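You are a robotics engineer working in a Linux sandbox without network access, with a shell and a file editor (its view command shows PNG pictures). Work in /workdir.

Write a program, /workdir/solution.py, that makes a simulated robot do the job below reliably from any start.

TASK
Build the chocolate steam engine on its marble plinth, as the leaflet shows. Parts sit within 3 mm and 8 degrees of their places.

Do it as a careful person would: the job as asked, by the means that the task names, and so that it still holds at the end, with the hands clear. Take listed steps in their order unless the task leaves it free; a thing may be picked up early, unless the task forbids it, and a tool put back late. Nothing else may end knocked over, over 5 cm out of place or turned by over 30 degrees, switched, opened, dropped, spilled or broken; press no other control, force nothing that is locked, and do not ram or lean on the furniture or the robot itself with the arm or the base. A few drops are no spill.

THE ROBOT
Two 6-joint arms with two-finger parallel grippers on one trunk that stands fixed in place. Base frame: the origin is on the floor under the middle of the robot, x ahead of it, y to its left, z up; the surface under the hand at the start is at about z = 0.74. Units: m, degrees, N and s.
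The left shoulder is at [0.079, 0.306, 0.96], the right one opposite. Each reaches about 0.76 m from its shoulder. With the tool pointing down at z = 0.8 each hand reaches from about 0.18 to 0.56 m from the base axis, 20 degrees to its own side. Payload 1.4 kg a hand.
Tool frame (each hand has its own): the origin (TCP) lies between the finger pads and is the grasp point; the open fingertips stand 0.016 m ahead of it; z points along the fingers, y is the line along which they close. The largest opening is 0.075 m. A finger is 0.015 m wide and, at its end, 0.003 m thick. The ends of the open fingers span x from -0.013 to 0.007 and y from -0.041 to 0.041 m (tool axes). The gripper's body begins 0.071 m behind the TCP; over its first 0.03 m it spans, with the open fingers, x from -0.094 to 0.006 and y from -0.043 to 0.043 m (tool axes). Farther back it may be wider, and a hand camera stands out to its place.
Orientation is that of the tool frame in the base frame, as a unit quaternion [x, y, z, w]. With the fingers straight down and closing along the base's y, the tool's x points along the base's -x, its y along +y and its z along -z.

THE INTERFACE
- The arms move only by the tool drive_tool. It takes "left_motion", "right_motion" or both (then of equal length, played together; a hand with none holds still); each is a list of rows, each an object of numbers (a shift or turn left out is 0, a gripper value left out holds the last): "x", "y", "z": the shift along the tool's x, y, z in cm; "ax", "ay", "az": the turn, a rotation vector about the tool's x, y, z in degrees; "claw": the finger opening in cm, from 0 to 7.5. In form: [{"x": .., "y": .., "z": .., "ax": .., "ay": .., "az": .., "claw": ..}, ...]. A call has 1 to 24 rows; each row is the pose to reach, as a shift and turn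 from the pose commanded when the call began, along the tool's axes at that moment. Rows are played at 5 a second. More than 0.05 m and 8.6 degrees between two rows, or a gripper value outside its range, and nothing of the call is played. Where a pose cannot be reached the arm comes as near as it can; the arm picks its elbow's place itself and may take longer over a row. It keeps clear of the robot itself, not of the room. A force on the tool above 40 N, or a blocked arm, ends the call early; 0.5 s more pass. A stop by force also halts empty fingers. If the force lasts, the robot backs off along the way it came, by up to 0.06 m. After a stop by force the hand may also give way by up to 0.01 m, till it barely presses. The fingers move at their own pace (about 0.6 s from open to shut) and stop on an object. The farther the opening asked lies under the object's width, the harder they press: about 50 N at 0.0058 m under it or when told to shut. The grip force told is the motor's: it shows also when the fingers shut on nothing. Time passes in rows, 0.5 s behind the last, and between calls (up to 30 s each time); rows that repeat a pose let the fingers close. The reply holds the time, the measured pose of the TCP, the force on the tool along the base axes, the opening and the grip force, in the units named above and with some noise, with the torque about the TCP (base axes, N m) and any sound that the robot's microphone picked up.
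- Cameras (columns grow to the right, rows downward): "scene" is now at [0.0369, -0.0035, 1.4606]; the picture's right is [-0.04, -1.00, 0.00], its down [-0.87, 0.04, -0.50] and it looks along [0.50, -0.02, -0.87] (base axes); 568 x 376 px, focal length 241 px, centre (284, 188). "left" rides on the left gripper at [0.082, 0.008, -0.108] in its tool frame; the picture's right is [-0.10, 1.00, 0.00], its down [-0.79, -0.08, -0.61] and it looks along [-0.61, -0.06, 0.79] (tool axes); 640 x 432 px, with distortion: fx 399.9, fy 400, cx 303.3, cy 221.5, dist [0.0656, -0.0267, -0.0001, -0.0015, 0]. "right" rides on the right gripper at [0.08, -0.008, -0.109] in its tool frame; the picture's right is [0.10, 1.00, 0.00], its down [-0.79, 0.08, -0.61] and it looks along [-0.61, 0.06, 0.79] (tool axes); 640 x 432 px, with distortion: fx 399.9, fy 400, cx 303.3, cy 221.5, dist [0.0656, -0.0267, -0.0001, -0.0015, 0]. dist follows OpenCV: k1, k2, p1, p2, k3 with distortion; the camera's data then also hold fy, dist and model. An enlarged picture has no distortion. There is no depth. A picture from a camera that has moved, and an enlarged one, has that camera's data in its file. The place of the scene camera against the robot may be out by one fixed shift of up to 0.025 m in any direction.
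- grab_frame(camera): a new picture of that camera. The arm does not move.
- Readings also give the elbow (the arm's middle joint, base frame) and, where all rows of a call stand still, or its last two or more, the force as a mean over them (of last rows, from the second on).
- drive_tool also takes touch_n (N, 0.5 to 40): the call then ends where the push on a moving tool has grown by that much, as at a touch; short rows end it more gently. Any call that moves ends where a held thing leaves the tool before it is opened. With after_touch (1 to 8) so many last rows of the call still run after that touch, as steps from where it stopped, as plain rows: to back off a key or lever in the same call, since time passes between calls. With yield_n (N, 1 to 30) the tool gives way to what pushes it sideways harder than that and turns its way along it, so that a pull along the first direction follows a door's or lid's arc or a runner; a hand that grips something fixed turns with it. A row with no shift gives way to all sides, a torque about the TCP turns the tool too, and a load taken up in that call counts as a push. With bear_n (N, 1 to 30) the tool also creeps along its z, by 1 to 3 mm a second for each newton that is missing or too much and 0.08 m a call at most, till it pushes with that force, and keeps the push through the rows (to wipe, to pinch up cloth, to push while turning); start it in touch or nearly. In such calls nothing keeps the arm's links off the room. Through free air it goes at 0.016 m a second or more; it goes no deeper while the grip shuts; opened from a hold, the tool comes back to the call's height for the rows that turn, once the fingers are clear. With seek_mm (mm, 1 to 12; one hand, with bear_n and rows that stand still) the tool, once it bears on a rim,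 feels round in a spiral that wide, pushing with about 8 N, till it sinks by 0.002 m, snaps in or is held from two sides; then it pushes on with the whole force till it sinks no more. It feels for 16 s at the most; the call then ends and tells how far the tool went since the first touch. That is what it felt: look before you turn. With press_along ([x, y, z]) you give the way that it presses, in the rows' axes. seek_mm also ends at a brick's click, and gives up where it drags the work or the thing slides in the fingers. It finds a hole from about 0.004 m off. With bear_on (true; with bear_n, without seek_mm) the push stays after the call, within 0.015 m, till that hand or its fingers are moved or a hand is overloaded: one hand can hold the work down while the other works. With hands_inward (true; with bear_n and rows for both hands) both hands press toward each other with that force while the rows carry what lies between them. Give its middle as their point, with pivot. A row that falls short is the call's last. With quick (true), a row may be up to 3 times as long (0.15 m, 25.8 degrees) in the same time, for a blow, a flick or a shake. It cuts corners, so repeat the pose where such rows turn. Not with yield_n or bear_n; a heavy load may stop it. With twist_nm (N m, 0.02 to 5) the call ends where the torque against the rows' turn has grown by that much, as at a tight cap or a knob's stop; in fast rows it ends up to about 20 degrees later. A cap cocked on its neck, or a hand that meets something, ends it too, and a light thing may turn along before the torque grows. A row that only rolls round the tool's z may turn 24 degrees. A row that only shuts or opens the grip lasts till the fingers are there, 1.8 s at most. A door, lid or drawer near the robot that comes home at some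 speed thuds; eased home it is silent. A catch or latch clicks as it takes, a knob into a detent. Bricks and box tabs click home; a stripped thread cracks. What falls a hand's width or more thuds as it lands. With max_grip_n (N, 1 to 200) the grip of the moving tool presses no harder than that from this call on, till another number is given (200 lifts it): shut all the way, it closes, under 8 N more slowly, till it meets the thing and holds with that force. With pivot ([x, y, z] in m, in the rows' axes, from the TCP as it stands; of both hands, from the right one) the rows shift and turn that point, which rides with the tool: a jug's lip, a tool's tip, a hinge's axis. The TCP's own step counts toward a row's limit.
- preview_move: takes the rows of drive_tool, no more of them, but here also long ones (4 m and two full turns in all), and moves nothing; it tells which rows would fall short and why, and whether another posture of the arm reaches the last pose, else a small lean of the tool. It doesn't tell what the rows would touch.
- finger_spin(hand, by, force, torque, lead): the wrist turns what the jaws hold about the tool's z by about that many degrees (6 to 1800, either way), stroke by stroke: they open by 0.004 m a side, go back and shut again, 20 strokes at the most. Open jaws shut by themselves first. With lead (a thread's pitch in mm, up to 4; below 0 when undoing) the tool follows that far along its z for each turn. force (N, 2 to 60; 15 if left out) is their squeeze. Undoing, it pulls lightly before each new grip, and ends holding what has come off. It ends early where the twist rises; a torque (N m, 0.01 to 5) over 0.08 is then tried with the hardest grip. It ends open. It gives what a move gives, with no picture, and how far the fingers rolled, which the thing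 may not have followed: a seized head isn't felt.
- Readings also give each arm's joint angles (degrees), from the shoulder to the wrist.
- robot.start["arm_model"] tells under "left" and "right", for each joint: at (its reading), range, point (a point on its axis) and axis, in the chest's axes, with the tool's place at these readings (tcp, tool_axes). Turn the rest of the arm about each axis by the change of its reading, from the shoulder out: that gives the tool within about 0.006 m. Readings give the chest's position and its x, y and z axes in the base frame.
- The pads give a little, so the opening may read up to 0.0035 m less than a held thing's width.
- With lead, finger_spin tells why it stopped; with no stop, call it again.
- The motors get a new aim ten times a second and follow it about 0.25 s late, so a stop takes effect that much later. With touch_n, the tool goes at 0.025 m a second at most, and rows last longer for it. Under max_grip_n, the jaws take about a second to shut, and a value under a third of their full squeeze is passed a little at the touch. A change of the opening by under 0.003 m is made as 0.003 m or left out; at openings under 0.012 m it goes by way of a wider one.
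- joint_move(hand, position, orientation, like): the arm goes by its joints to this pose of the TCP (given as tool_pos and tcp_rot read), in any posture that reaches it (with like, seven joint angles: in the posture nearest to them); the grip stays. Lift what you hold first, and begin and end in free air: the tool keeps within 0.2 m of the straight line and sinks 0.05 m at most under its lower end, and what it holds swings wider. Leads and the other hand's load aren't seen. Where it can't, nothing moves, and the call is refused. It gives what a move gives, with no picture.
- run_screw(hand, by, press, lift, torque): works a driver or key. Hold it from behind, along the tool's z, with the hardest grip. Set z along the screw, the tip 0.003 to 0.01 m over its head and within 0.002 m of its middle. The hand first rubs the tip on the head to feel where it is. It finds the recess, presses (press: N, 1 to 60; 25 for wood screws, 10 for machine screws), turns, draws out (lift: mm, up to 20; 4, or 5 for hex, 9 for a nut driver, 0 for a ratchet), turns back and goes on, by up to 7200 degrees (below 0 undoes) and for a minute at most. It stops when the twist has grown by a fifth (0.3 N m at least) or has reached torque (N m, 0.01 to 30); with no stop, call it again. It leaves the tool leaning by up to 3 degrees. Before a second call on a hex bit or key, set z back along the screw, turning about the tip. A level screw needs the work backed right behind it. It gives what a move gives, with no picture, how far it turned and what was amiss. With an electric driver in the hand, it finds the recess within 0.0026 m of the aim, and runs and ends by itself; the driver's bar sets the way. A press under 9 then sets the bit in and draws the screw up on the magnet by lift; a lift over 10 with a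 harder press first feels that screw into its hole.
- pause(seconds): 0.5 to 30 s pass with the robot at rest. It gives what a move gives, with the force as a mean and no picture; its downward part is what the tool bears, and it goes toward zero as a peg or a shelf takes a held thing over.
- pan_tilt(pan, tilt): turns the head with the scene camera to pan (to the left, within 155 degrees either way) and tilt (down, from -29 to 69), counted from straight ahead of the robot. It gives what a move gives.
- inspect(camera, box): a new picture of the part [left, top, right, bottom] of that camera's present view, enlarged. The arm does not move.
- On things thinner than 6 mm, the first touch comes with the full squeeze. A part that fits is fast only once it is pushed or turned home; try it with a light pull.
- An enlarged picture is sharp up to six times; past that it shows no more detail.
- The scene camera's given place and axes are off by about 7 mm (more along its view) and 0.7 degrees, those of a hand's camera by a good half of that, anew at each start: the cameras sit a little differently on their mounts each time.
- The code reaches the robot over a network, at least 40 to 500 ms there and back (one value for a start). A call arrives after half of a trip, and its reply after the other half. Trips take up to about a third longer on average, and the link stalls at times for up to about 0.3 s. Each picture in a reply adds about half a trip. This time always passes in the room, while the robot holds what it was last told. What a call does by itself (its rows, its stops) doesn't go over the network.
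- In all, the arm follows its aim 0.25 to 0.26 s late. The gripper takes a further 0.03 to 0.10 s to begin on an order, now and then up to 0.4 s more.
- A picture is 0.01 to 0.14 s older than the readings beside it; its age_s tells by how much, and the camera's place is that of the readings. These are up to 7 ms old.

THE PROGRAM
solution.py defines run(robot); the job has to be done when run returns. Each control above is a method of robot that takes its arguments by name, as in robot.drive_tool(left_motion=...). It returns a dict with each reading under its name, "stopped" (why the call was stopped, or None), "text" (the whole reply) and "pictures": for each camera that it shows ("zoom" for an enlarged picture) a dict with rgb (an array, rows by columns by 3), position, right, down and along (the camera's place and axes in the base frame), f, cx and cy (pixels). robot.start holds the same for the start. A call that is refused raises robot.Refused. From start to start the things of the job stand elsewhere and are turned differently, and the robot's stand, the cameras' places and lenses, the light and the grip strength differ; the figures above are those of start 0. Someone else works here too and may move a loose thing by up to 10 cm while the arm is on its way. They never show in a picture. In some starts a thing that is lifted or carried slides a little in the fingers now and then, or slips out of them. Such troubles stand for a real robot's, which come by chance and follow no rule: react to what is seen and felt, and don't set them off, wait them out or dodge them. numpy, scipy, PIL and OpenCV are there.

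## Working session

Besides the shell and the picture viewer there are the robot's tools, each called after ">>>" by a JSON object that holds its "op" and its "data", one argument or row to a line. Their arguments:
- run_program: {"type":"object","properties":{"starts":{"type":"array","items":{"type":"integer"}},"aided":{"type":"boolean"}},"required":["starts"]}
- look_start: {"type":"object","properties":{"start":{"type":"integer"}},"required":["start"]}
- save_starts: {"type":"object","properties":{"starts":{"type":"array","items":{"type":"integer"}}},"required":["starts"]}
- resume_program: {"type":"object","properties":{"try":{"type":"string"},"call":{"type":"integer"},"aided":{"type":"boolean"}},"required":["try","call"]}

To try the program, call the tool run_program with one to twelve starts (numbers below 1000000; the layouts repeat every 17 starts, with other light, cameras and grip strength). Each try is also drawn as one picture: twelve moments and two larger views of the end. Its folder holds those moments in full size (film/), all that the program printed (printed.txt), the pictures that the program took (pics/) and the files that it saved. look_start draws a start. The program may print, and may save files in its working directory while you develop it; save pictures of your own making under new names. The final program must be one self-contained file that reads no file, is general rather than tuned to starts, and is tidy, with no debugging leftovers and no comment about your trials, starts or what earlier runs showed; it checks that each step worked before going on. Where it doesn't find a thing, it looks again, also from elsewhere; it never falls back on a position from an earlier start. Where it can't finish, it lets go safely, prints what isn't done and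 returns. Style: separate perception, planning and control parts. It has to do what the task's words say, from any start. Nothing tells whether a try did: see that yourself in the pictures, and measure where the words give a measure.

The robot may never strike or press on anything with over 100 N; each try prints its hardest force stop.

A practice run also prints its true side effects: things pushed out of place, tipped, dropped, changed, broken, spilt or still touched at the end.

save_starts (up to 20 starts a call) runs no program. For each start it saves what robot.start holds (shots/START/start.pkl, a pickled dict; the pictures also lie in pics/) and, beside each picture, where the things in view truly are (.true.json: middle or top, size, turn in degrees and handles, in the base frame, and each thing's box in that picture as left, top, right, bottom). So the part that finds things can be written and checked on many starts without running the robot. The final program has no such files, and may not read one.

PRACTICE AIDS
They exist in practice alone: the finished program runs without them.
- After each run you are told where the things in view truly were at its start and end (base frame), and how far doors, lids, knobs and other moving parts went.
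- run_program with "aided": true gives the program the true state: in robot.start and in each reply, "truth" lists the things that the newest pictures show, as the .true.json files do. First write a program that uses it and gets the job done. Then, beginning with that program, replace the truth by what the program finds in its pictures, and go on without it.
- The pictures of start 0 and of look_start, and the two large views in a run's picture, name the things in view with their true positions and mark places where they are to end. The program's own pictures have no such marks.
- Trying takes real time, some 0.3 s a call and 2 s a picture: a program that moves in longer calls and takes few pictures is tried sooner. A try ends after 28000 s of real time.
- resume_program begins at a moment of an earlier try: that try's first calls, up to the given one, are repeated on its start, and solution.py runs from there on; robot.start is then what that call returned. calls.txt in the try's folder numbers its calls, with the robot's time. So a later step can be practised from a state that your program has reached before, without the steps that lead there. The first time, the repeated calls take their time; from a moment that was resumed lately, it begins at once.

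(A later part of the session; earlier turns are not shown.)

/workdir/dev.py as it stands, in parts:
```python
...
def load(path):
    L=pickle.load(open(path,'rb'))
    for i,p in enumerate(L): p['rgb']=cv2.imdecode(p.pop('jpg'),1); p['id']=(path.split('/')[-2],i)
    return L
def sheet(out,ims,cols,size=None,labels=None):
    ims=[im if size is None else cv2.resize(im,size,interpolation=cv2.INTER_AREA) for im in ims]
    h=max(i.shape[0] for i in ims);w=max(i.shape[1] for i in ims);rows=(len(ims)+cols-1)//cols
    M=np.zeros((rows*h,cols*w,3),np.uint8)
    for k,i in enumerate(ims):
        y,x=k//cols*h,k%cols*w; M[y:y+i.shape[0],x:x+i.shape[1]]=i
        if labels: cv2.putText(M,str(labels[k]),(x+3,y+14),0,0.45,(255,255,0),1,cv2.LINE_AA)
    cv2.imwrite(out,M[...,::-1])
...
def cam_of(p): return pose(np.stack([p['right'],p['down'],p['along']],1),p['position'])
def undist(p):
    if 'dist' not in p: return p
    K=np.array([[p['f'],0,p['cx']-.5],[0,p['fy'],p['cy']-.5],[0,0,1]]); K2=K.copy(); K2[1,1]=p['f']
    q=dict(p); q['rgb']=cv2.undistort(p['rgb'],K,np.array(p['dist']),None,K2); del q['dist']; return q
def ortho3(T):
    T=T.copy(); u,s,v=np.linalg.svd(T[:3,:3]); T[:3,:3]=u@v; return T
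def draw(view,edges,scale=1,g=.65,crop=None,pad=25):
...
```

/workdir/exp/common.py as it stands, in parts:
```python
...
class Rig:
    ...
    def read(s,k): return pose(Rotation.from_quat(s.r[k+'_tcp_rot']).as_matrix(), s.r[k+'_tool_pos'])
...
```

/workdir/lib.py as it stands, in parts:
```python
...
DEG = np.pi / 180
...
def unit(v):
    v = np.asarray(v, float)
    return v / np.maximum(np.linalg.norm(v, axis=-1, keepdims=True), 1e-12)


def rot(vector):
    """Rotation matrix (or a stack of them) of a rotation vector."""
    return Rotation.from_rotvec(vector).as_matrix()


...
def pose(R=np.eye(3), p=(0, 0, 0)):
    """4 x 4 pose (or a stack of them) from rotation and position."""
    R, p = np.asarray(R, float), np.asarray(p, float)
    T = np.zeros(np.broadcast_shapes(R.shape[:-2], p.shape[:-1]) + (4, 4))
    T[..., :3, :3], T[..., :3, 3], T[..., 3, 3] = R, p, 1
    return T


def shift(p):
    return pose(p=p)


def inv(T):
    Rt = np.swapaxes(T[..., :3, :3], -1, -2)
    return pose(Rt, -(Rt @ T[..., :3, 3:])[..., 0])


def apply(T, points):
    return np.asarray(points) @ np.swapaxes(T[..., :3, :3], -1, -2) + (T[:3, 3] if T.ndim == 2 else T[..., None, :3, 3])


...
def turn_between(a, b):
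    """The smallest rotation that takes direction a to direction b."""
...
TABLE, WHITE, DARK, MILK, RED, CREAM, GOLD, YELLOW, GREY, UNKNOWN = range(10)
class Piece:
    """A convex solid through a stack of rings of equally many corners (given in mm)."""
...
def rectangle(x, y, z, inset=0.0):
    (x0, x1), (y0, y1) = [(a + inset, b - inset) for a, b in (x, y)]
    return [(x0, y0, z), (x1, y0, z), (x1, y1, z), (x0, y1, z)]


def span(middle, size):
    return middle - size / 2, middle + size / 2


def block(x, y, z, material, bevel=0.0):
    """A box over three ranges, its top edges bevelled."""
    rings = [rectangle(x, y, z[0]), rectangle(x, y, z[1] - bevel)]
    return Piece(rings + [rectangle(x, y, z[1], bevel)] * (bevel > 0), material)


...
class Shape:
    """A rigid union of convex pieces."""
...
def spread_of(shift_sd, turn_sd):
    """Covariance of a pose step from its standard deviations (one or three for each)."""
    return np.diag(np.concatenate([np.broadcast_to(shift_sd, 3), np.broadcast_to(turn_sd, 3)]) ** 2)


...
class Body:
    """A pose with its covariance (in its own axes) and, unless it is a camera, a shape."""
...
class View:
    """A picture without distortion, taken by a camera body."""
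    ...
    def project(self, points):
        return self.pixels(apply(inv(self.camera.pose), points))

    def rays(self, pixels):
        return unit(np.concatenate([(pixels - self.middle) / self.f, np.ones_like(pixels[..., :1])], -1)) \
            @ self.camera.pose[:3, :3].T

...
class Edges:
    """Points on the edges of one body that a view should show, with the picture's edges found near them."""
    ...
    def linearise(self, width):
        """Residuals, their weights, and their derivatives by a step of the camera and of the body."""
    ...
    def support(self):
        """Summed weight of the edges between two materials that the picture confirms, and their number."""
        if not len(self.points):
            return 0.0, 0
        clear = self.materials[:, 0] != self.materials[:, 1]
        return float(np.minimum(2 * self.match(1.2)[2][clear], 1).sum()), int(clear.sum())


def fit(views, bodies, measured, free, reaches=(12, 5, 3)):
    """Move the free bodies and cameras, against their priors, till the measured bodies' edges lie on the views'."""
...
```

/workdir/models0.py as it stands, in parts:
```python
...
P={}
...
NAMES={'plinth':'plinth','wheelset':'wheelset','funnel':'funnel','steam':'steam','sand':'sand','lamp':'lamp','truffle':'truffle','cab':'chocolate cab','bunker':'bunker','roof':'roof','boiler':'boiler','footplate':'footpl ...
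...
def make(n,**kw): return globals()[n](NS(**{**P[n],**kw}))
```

View /workdir/tmp/a.png

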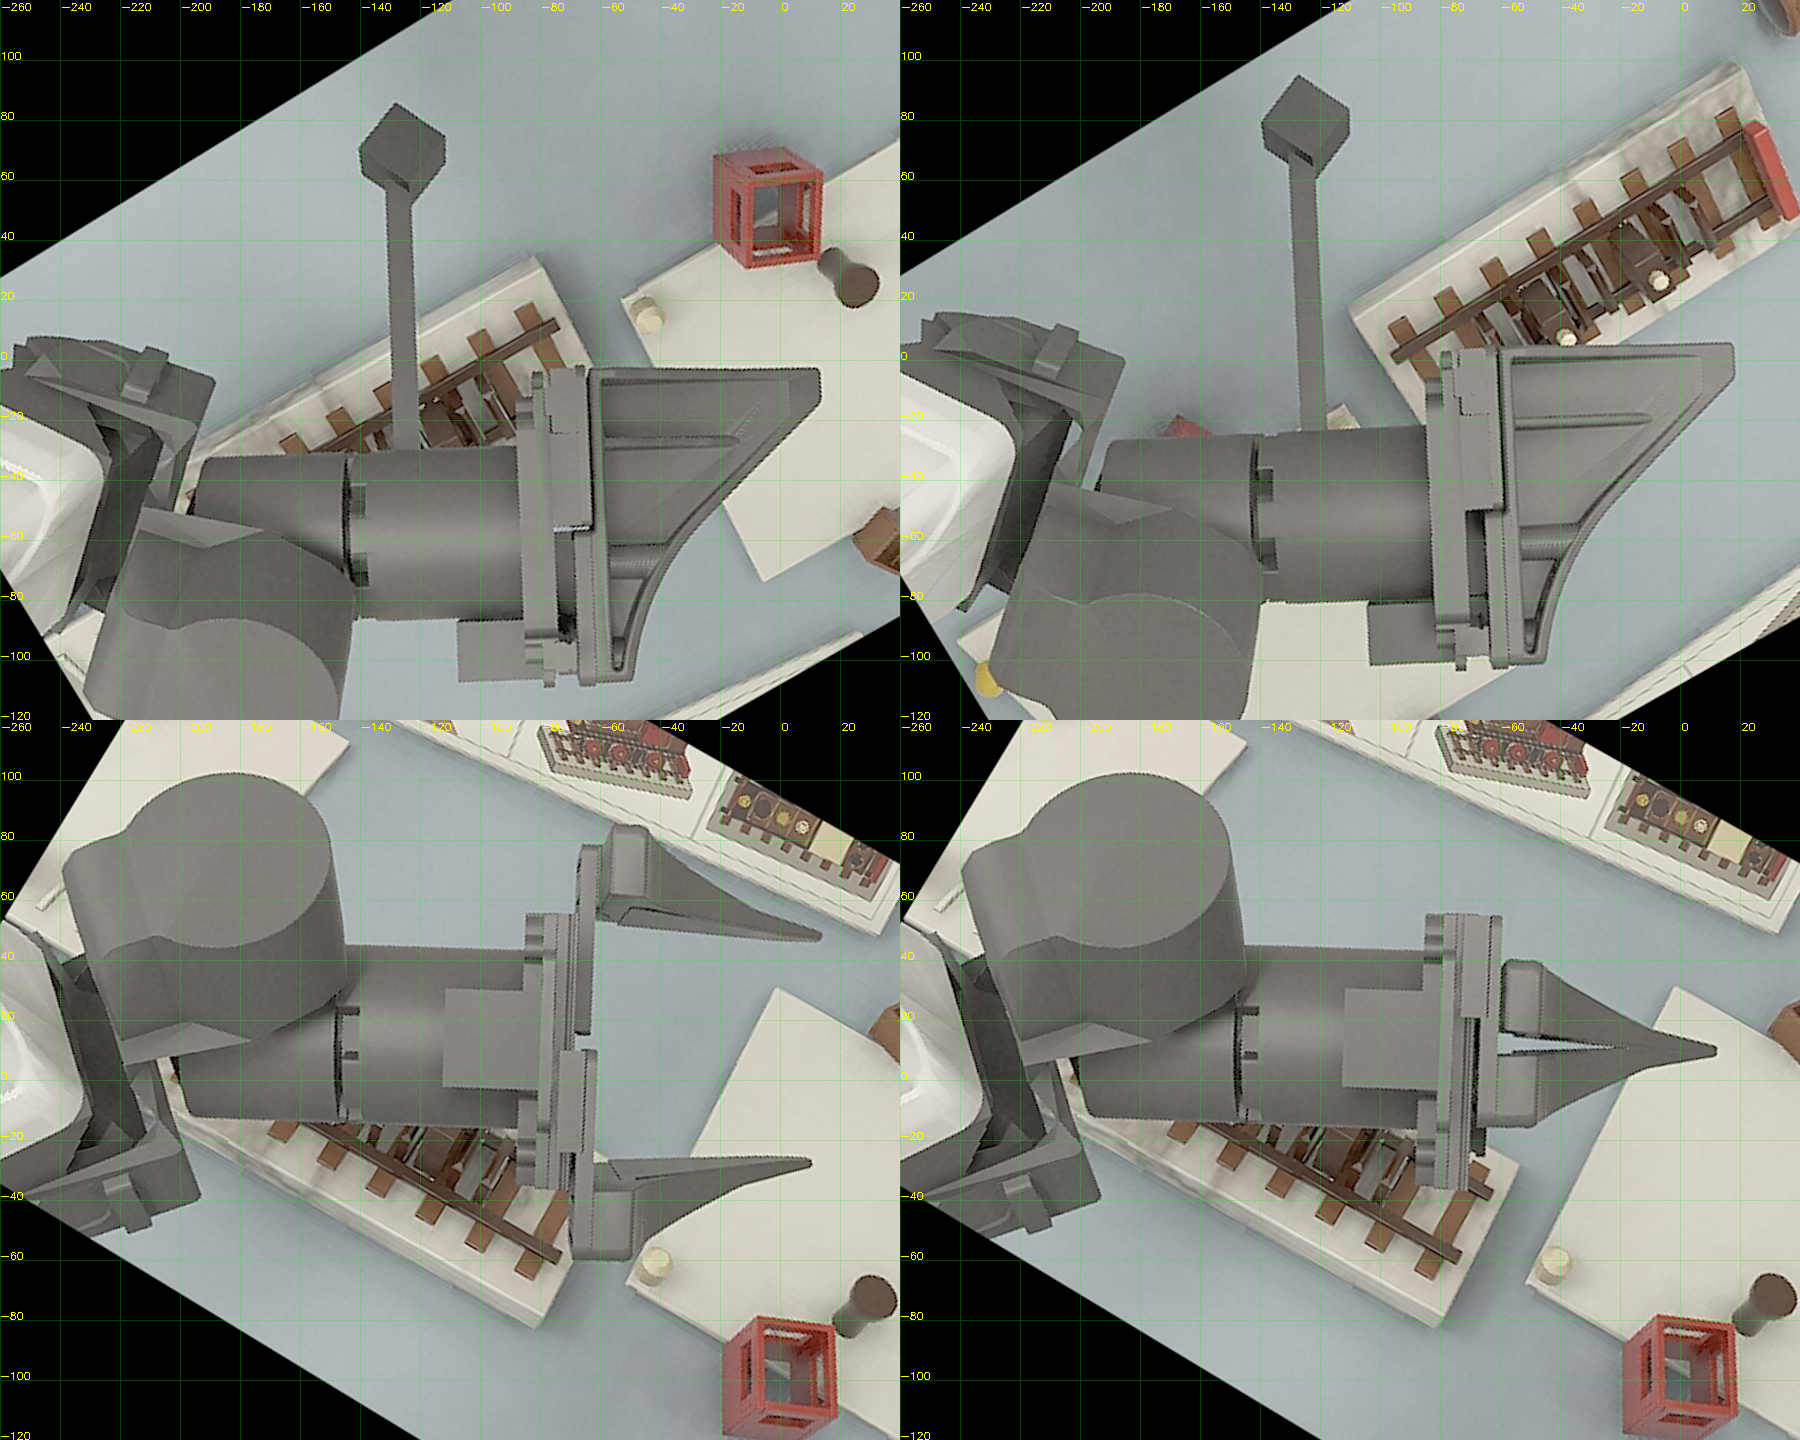

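```bash
cd /workdir; cat >> models0.py <<'E'
P['finger']=dict(xa=6,xt=-6,x1=-21,x2=-39,x3=-60,t0=2,t1=5,t2=11,t3=19,t4=27,i0=0,i1=0,i2=0.5,i3=1.5,i4=2.5,ta=16)
P['finger'].update(json.load(open('/workdir/dims.json')).get('finger',{}) if os.path.exists('/workdir/dims.json') else {})
def finger(d):
    gap=getattr(d,'gap',75); o=[]
    lv=[(d.ta,d.xt,d.i0,d.t0),(0,d.x1,d.i1,d.t1),(-20,d.x2,d.i2,d.t2),(-35,d.x3,d.i3,d.t3),(-46,-94,d.i4,d.t4),(-62,-94,3.5,28)]
    for s in(-1,1):
        R=[rectangle((x,d.xa),sorted((s*(gap/2+i),s*(gap/2+t))),z) for z,x,i,t in lv]
        o+=[Piece(R[k:k+2],GREY) for k in range(5)]
    o.append(block((-95,6),span(0,max(92,gap+56)),(-85,-60),GREY))
    return Shape(o)
CAM_NOM={'left':([0.080,0.0078,-0.1085],[-0.098,0.995,0],[-0.609,-0.0595,0.791]),'right':([0.080,-0.0078,-0.1095],[0.098,0.995,0],[-0.609,0.0595,0.791])}
def mount(k):
    p,r,a=CAM_NOM[k]; a=unit(a); d=unit(np.cross(a,r)); return pose(np.stack([np.cross(d,a),d,a],1),p)
E
cat > dimfit.py <<'E'
from dev import *
import models0 as m0, json
def coarse(view,body,bodies,R,turns=(0,)):
    s=max(1,R//30); im=cv2.resize(view.smooth,None,fx=1/s,fy=1/s,interpolation=cv2.INTER_AREA)
    gx,gy=cv2.Sobel(im,-1,1,0)/4,cv2.Sobel(im,-1,0,1)/4; r=R//s
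    resp=[]
    for a in np.arange(8)*np.pi/8:
        g=np.linalg.norm(gx*np.cos(a)+gy*np.sin(a),axis=-1); h=np.linalg.norm(-gx*np.sin(a)+gy*np.cos(a),axis=-1); g=np.maximum(g-h,0)
        resp.append(np.pad(cv2.GaussianBlur((g/(g+15)).astype(np.float32),(0,0),1.2),r+2))
    T0=body.pose.copy(); best=(-1,)
    c=apply(T0,body.shape.centre); ray=unit(c-view.camera.pose[:3,3])
    for t in turns:
        body.pose=shift(c)@pose(rot(ray*t*DEG))@shift(-c)@T0
        e=Edges(view,body,[body],1,200); k=e.materials[:,0]!=e.materials[:,1]
        b=np.round(np.arctan2(e.normals[:,1],e.normals[:,0])/np.pi*8).astype(int)%8; px=np.round(e.pixels/s).astype(int)
        S=sum(resp[bb][y+2:y+2*r+3,x+2:x+2*r+3] for bb,(x,y) in zip(b[k],px[k]))/k.sum()
        y,x=np.unravel_index(S.argmax(),S.shape)
        if S.max()>best[0]: best=(S.max(),np.array([x-r,y-r])*s,body.pose)
    u=view.project(c); Rr=turn_between(ray,view.rays(u+best[1])); e=view.camera.pose[:3,3]
    body.pose=shift(e)@pose(Rr)@shift(-e)@best[2]
def setup(name,L,kinds=None):
    shape=m0.make(name); items=[]; fing=m0.make('finger')
    for p in L:
        if not isinstance(p['tag'],tuple) or p['tag'][0] not in (kinds or ('zoom',)) or m0.NAMES[name] not in p['tag'][1]['name']: continue
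        t=p['tag'][1]; R=rot(Z*t['yaw']*DEG)
        if name!='wheelset' and t['tilt']>15: continue
        p=undist(p); cam=Body(ortho3(cam_of(p))); v=View(p,cam); v.id=p['id']; v.p=p
        b=Body(pose(R,np.array(t['centre'])-R@shape.centre),shape)
        bodies=[b]+([Body(cam.pose@inv(m0.mount(p['cam'])),fing)] if p['cam']!='scene' else [])
        try: coarse(v,b,bodies,int(v.f*(.13 if p['cam']!='scene' else .05)),(-6,-3,0,3,6) if shape.radius>.025 else (0,))
        except Exception as ex: print('skip',p['id'],ex); continue
        b.spread=spread_of(.01,4*DEG); b.s0=b.spread; fit([v],bodies,[b],[b],(16,10,6,3)); b.prior=b.pose.copy()
        items.append((v,b,bodies))
    return items
def bundle(name,items,fixed=(),reaches=(10,6,6,4,3,3),sd=1.0,build=None):
    keys=[k for k in m0.P[name] if k not in fixed]; p0=np.array([m0.P[name][k] for k in keys],float)
    build=build or (lambda it,**kw:m0.make(name,**kw))
    for reach in reaches:
        H=np.eye(len(keys))/sd**2; g=H@(np.array([m0.P[name][k] for k in keys])-p0); back=[]; cache={}
        for it in items:
            v,b,bodies=it; key=getattr(v,'gap',0)
            if key not in cache:
                s=build(it); cache[key]=s,np.stack([(build(it,**{k:m0.P[name][k]+.01}).edge_ends-s.edge_ends)/.01 for k in keys],-1)
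            b.shape,D=cache[key]
            b.spread=b.s0; fit([v],bodies,[b],[b],(reach,))
            e=Edges(v,b,bodies,reach+1)
            if len(e.points)<10: continue
            miss,w,_,J=e.linearise(max(1,reach/3)); dp=D[e.edge,0]*e.share[...,None]+D[e.edge,1]*(1-e.share[...,None]); K=np.einsum('ni,nik->nk',J[:,:3],dp)
            A=J.T@(w[:,None]*J)+np.linalg.inv(b.s0); B=J.T@(w[:,None]*K); a=J.T@(w*miss)
            H+=K.T@(w[:,None]*K)-B.T@np.linalg.solve(A,B); g+=K.T@(w*miss)-B.T@np.linalg.solve(A,a)
        st=np.linalg.solve(H,-g)
        for k,s in zip(keys,st): m0.P[name][k]=float(m0.P[name][k]+s)
    sdv=np.sqrt(np.diag(np.linalg.inv(H)))
    print(name,len(items),' '.join(f'{k}={m0.P[name][k]:.2f}'+('?' if s>.3 else '') for k,s in zip(keys,sdv)))
    out=[]
    for it in items:
        v,b,bodies=it; b.shape=build(it); b.spread=b.s0; e=fit([v],bodies,[b],[b],(3,)); s=e[0].support(); v.q=s[0]/max(s[1],1); v.e=e
    print('   quality',np.round([it[0].q for it in items],2))
def save(name):
    d=json.load(open('dims.json')) if os.path.exists('dims.json') else {}; d[name]=m0.P[name]; json.dump(d,open('dims.json','w'))
def alldata(): return sum((load(f) for f in sorted(glob.glob('runs/00[78]_*/log.pkl')) if '008_start13' not in f),[])+[p for p in load('runs/008_start13/log.pkl') if p['cam']!='left']
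E
cat > tmp/t.py <<'E'
from dimfit import *
L=alldata(); ims=[]
for name,kinds,fixed in [('plinth',('full',),('L','W')),('footplate',('full','zoom'),('W','x1','b0','h0','h1','hr','bz0')),('boiler',None,('x1','pt'))]:
    t=time.time(); it=setup(name,L,kinds); bundle(name,it,fixed,reaches=(6,));  print(time.time()-t)
    it.sort(key=lambda i:-i[0].q); good=it[:len(it)*2//3]
    bundle(name,good,fixed); save(name)
    ims+=[draw(v,v.e,2,crop=(900,520)) for v,_,_ in good[::len(good)//2+1]]
sheet('tmp/a.png',ims,2)
E
python3 -c "exec(open('tmp/t.py').read())"
```

```text
plinth 42 h=19.72 sw=11.99 sl=80.20 sh=22.38 sp=30.11 s0=0.01 r0=-118.11 r1=116.65? ry=22.58 rw=7.19 rh=26.82 a0=-56.76 a1=-8.08 a2=56.15 gap=10.72 pt=6.23 py=16.48 ph=44.38 pr=50.37 p0=-32.46 p1=25.98 pw=15.85 pl=13.90 pz=62.75 pegr=4.22 pegz=69.61 b0=109.92 b1=120.03 by=29.75 bz0=26.78 bz1=46.48
   quality [0.83 0.89 0.91 0.93 0.92 0.73 0.88 0.85 0.93 0.82 0.92 0.92 0.91 0.89 0.88 0.82 0.9  0.89 0.87 0.89 0.84 0.89 0.87 0.82 0.9  0.86 0.89 0.88 0.91 0.89 0.78 0.87 0.87 0.87 0.87 0.83 0.83 0.92 0.8
 0.86 0.89 0.89]
9.44921875
plinth 28 h=19.87 sw=11.95 sl=80.18 sh=22.55 sp=30.18 s0=0.23 r0=-118.15 r1=117.33? ry=22.64 rw=7.24 rh=26.84 a0=-56.07 a1=-7.95 a2=56.50 gap=10.56 pt=6.22 py=17.22 ph=45.10 pr=48.88 p0=-32.05 p1=26.32 pw=15.70 pl=13.88 pz=62.80 pegr=4.20 pegz=69.87 b0=109.14 b1=118.37 by=29.51 bz0=28.29 bz1=42.29
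   quality [0.95 0.94 0.93 0.96 0.94 0.92 0.93 0.93 0.9  0.89 0.92 0.96 0.92 0.89 0.93 0.9  0.89 0.92 0.91 0.9  0.9  0.91 0.9  0.9  0.88 0.88 0.87 0.89]
footplate 12 x0=-99.16 h=8.77 bw=53.66 bz1=8.65 lx=-89.46 lr=3.58 lz=16.14? lt=17.67 ltr=2.59 a0=-65.54 a1=-41.53 c0=-22.44 c1=1.09 aw=22.28 ph=14.99 bev=2.04? k0=25.05 k1=35.03 ky0=8.07 ky1=19.32 d0=35.40 d1=58.21 dw=39.02 e0=70.57 e1=94.65 ew=45.18
   quality [0.95 0.91 0.95 0.9  0.93 0.91 0.92 0.86 0.86 0.76 0.94 0.87]
1.7949309349060059
footplate 8 x0=-101.01 h=8.79 bw=53.82? bz1=8.81 lx=-89.61 lr=3.37 lz=16.04? lt=16.52 ltr=3.64 a0=-67.78 a1=-40.70 c0=-20.64 c1=1.96 aw=22.21 ph=15.22 bev=1.68 k0=26.15 k1=35.81 ky0=8.03 ky1=19.84 d0=36.78 d1=59.36 dw=39.51 e0=71.02 e1=95.27 ew=45.38
   quality [0.97 0.95 0.97 0.96 0.96 0.99 0.97 0.98]
boiler 12 R=20.69 zc=25.94 x0=-45.43 c=1.36 dr=16.61 dx=-46.30 s0=-43.68? s1=42.68 sw=31.28 sh=11.59 g0=-17.35 g1=12.54 g2=41.37 gw=3.07 gr=21.24 p0=-31.64 p1=-2.00 p2=27.07 br=9.25 bz=47.84 pr=3.60 pz=55.09 ptr=2.42
   quality [0.9  0.82 0.98 0.97 0.9  0.91 0.72 0.95 0.98 0.98 0.95 0.9 ]
1.1140639781951904
boiler 8 R=20.90 zc=25.64 x0=-45.97? c=1.40 dr=17.18? dx=-46.65? s0=-42.71? s1=41.21 sw=30.96 sh=11.49? g0=-17.73 g1=12.34 g2=41.39 gw=3.10 gr=21.47 p0=-32.26? p1=-2.17 p2=26.94 br=9.50 bz=47.56 pr=3.63 pz=55.16 ptr=1.78?
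   quality [0.99 0.98 0.97 0.99 0.96 0.99 0.93 0.96]
```

View /workdir/tmp/a.png

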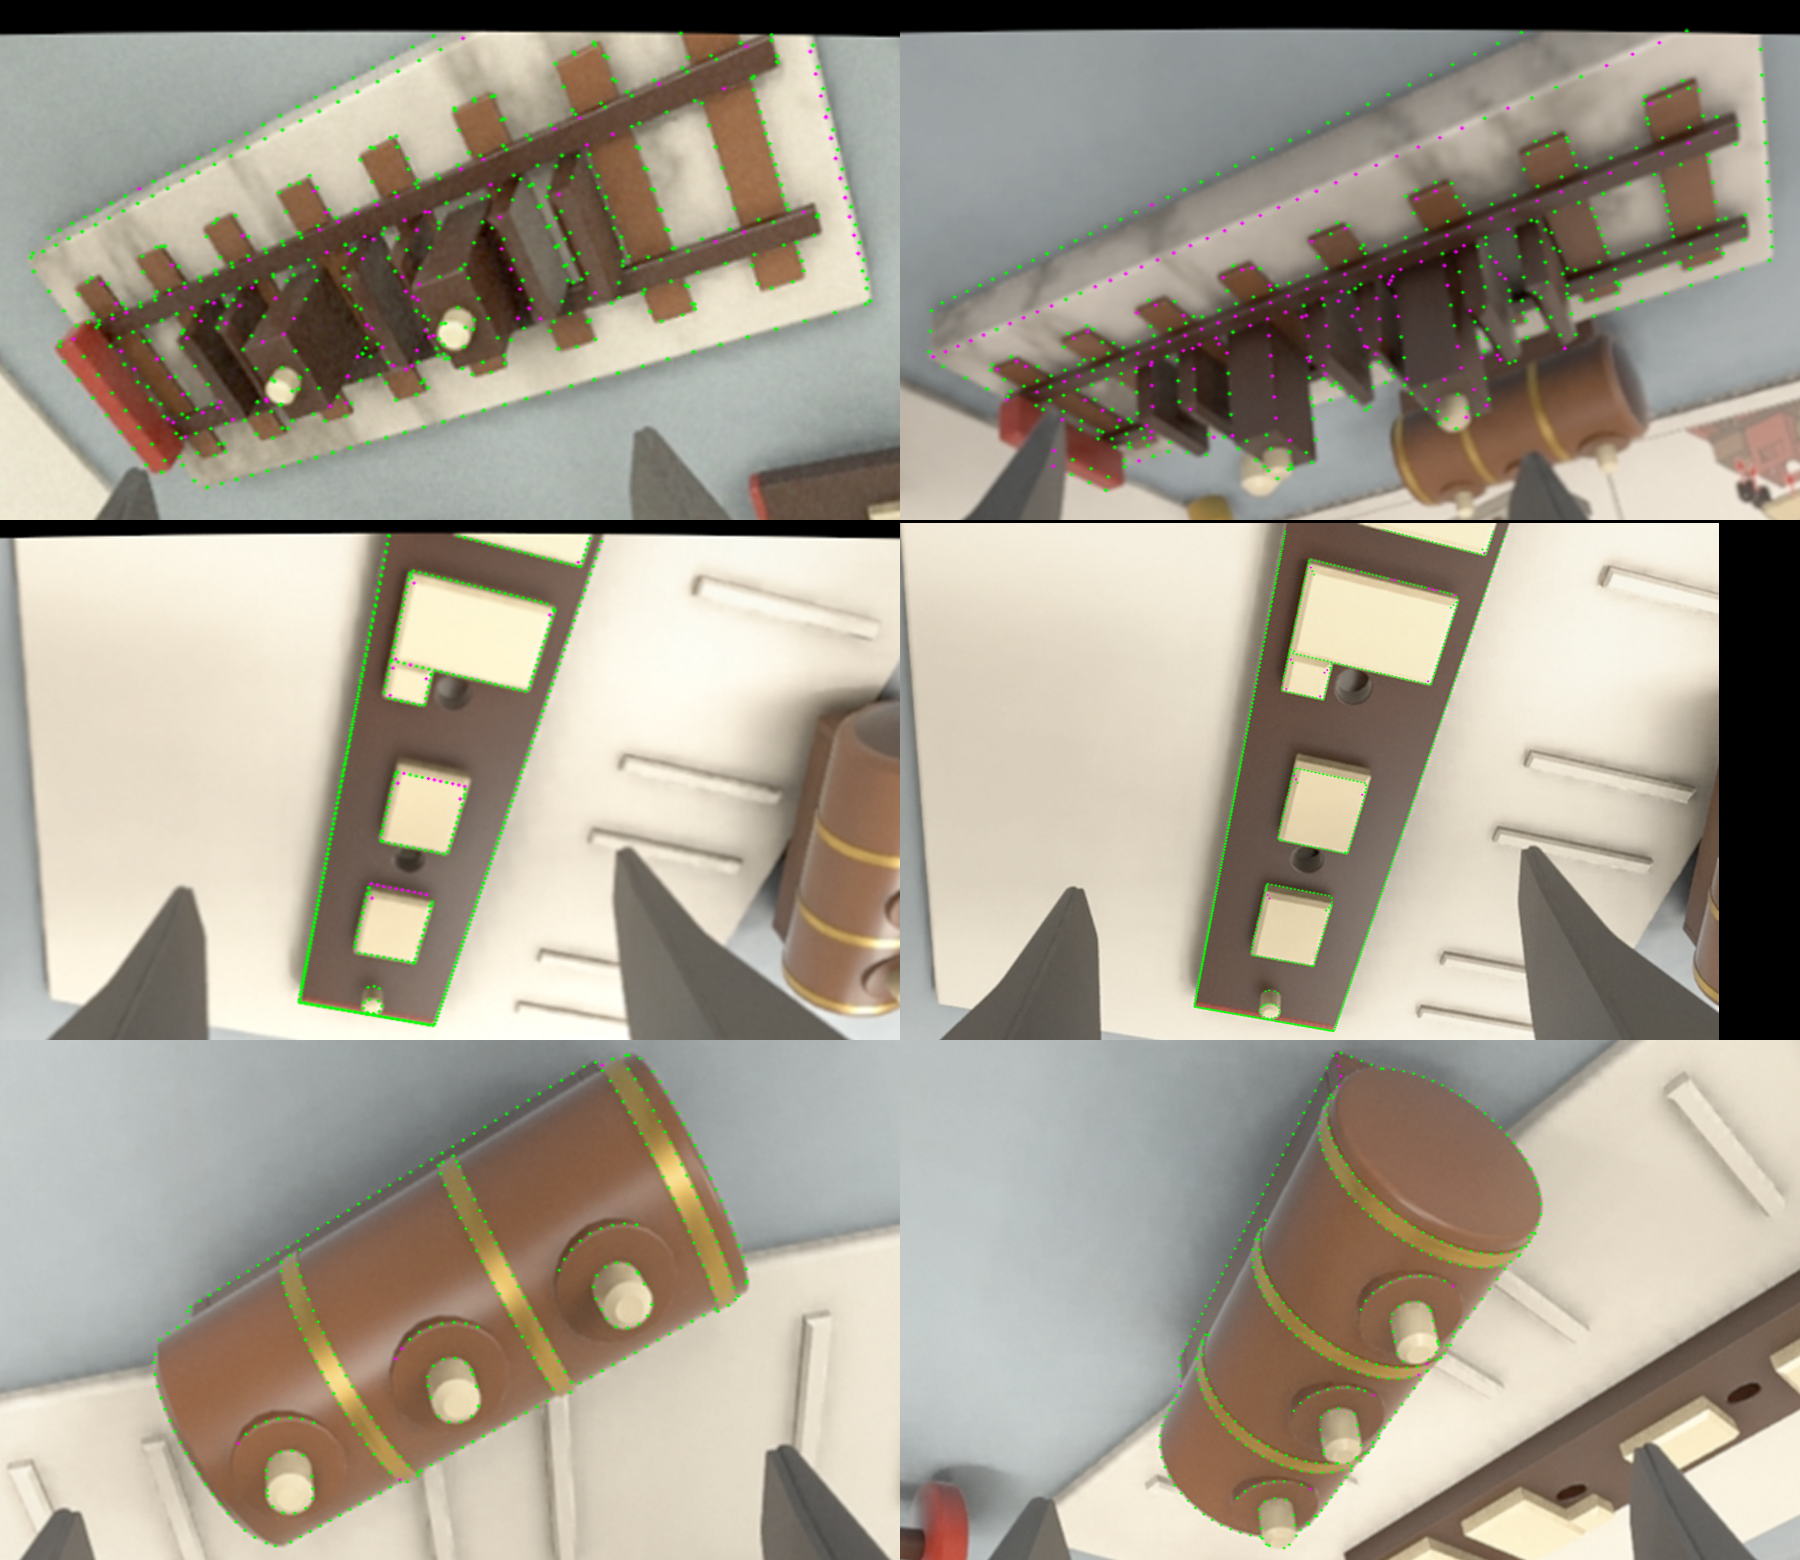

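```bash
cd /workdir && ls -la && wc -l src/*.py exp/*.py *.py && cat src/10_geometry.py src/20_kinematics.py
```

```text
total 116
drwxr-xr-x  9 agent agent  4096 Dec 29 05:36 .
drwxr-xr-x 22 root  root   4096 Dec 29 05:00 ..
-rw-r--r--  1 agent agent   366 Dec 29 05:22 build.py
-rw-r--r--  1 agent agent  1998 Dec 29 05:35 dev.py
-rw-r--r--  1 agent agent  4143 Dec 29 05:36 dimfit.py
-rw-r--r--  1 agent agent  2205 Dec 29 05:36 dims.json
drwxr-xr-x  2 agent agent  4096 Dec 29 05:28 exp
-rw-r--r--  1 agent agent  1091 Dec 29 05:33 grid.py
-rw-r--r--  1 agent agent 18680 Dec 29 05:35 lib.py
-rw-r--r--  1 agent agent  5863 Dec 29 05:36 models0.py
-rw-r--r--  1 agent agent   526 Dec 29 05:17 mont.py
drwxr-xr-x  2 agent agent  4096 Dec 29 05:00 pics
drwxr-xr-x 14 agent agent  4096 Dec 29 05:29 runs
drwxr-xr-x 23 agent agent  4096 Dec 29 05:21 shots
-rw-r--r--  1 agent agent 18680 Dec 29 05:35 solution.py
drwxr-xr-x  2 agent agent  4096 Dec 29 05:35 src
drwxr-xr-x  3 agent agent  4096 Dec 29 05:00 start0
drwxr-xr-x  2 agent agent  4096 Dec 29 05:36 tmp
   86 src/10_geometry.py
   55 src/20_kinematics.py
  108 src/30_solids.py
  159 src/50_fitting.py
   70 exp/common.py
   19 exp/e1.py
   19 exp/e2.py
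   32 exp/e3.py
    6 build.py
   33 dev.py
   61 dimfit.py
   13 grid.py
  408 lib.py
   81 models0.py
   12 mont.py
  408 solution.py
 1570 total
import itertools
from dataclasses import dataclass, field

import cv2
import numpy as np
from scipy import ndimage
from scipy.spatial import ConvexHull
from scipy.spatial.transform import Rotation

MM = 1e-3
DEG = np.pi / 180
X, Y, Z = np.eye(3)


# ======================================================================================
# Geometry
# ======================================================================================

def unit(v):
    v = np.asarray(v, float)
    return v / np.maximum(np.linalg.norm(v, axis=-1, keepdims=True), 1e-12)


def rot(vector):
    """Rotation matrix (or a stack of them) of a rotation vector."""
    return Rotation.from_rotvec(vector).as_matrix()


def rotvec(R):
    return Rotation.from_matrix(R).as_rotvec()


def pose(R=np.eye(3), p=(0, 0, 0)):
    """4 x 4 pose (or a stack of them) from rotation and position."""
    R, p = np.asarray(R, float), np.asarray(p, float)
    T = np.zeros(np.broadcast_shapes(R.shape[:-2], p.shape[:-1]) + (4, 4))
    T[..., :3, :3], T[..., :3, 3], T[..., 3, 3] = R, p, 1
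    return T


def shift(p):
    return pose(p=p)


def inv(T):
    Rt = np.swapaxes(T[..., :3, :3], -1, -2)
    return pose(Rt, -(Rt @ T[..., :3, 3:])[..., 0])


def apply(T, points):
    return np.asarray(points) @ np.swapaxes(T[..., :3, :3], -1, -2) + (T[:3, 3] if T.ndim == 2 else T[..., None, :3, 3])


def step_pose(d):
    """Pose of a small step: three shifts and a rotation vector."""
    return pose(rot(d[..., 3:]), d[..., :3])


def pose_step(T):
    return np.concatenate([T[..., :3, 3], rotvec(T[..., :3, :3])], -1)


def turn_between(a, b):
    """The smallest rotation that takes direction a to direction b."""
    a, b = unit(a), unit(b)
    axis = np.cross(a, b)
    if np.linalg.norm(axis) < 1e-9 and a @ b < 0:
        axis = np.cross(a, X if abs(a[0]) < 0.9 else Y) * 1e-9
    return rot(unit(axis) * np.arctan2(np.linalg.norm(axis), a @ b))


def angle_between(a, b):
    return np.arccos(np.clip(np.sum(unit(a) * unit(b), -1), -1, 1))


def pose_gap(A, B):
    """Distance and angle between two poses."""
    d = pose_step(inv(A) @ B)
    return np.linalg.norm(d[..., :3], axis=-1), np.linalg.norm(d[..., 3:], axis=-1)


def blend(A, B, share):
    """Poses on the straight way from A to B."""
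    share = np.asarray(share, float)[..., None]
    turn = rotvec(A[:3, :3].T @ B[:3, :3])
    return pose(A[:3, :3] @ rot(share * turn), A[:3, 3] + share * (B[:3, 3] - A[:3, 3]))


# ======================================================================================
# Arm kinematics
# ======================================================================================

SIDES = ("left", "right")
ARM_BASE = {"left": np.array([0.06, 0.3, 0.96]), "right": np.array([0.06, -0.3, 0.96])}
SHOULDER_OUT, UPPER_ARM, FOREARM, WRIST_LINK = 0.02, 0.264, np.array([0.245, 0, 0.06]), 0.074
WRIST_TO_TCP = np.array([0.044, 0, 0.1663])
TOOL_AT_ZERO = np.array([[0, 0, 1], [0, 1, 0], [-1, 0, 0]], float)
# base yaw, shoulder, elbow, wrist pitch, wrist yaw, roll; the elbow is straight at 14 degrees
JOINT_LOW = np.array([-140, -88, 14, -88, -88, -118]) * DEG
JOINT_HIGH = np.array([140, 118, 175, 88, 88, 118]) * DEG


def arm_chain(side, q):
    """Shoulder, elbow, wrist and hand centre (..., 4, 3) and the tool pose at joint angles q."""
    q = np.asarray(q, float)
    shape = q.shape[:-1]
    q = q.reshape(-1, 6)
    base = rot(q[:, :1] * Z)
    upper = base @ rot(q[:, 1:2] * Y)
    fore = upper @ rot((q[:, 2:3] - np.pi / 2) * Y)
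    link = fore @ rot(q[:, 3:4] * Y)
    tool = link @ rot(q[:, 4:5] * Z) @ rot(q[:, 5:6] * X) @ TOOL_AT_ZERO
    steps = [ARM_BASE[side] + base @ X * SHOULDER_OUT, upper @ Z * UPPER_ARM, fore @ FOREARM, link @ X * WRIST_LINK]
    points = np.cumsum(np.stack(steps, 1), 1)
    return points.reshape(shape + (4, 3)), pose(tool, points[:, 3] + tool @ WRIST_TO_TCP).reshape(shape + (4, 4))


def forward(side, q):
    return arm_chain(side, q)[1]


def inverse(side, T):
    """Joint angles (elbow up) for tool poses, and the room left to the nearest limit (negative: out of reach)."""
    shape = T.shape[:-2]
    T = T.reshape(-1, 4, 4)
    centre = T[:, :3, 3] - T[:, :3, :3] @ WRIST_TO_TCP - ARM_BASE[side]
    yaw = np.arctan2(centre[:, 1], centre[:, 0])
    M = rot(-yaw[:, None] * Z) @ T[:, :3, :3] @ TOOL_AT_ZERO.T
    pitch = np.arctan2(-M[:, 2, 0], M[:, 0, 0])
    out = np.hypot(centre[:, 0], centre[:, 1]) - SHOULDER_OUT - WRIST_LINK * np.cos(pitch)
    up = centre[:, 2] + WRIST_LINK * np.sin(pitch)
    fore, crank = np.linalg.norm(FOREARM), np.arctan2(FOREARM[2], FOREARM[0])
    cos_bend = (out ** 2 + up ** 2 - UPPER_ARM ** 2 - fore ** 2) / (2 * UPPER_ARM * fore)
    bend = np.arccos(np.clip(cos_bend, -1, 1))
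    shoulder = np.arctan2(out, up) - np.arctan2(fore * np.sin(bend), UPPER_ARM + fore * np.cos(bend))
    elbow = bend + crank
    wrist = (pitch - shoulder - elbow + 1.5 * np.pi) % (2 * np.pi) - np.pi
    q = np.stack([yaw, shoulder, elbow, wrist, np.arcsin(np.clip(M[:, 1, 0], -1, 1)),
                  np.arctan2(-M[:, 1, 2], M[:, 1, 1])], -1)
    room = np.minimum(q - JOINT_LOW, JOINT_HIGH - q).min(-1) - np.maximum(cos_bend - 1, 0)
    return q.reshape(shape + (6,)), room.reshape(shape)
```

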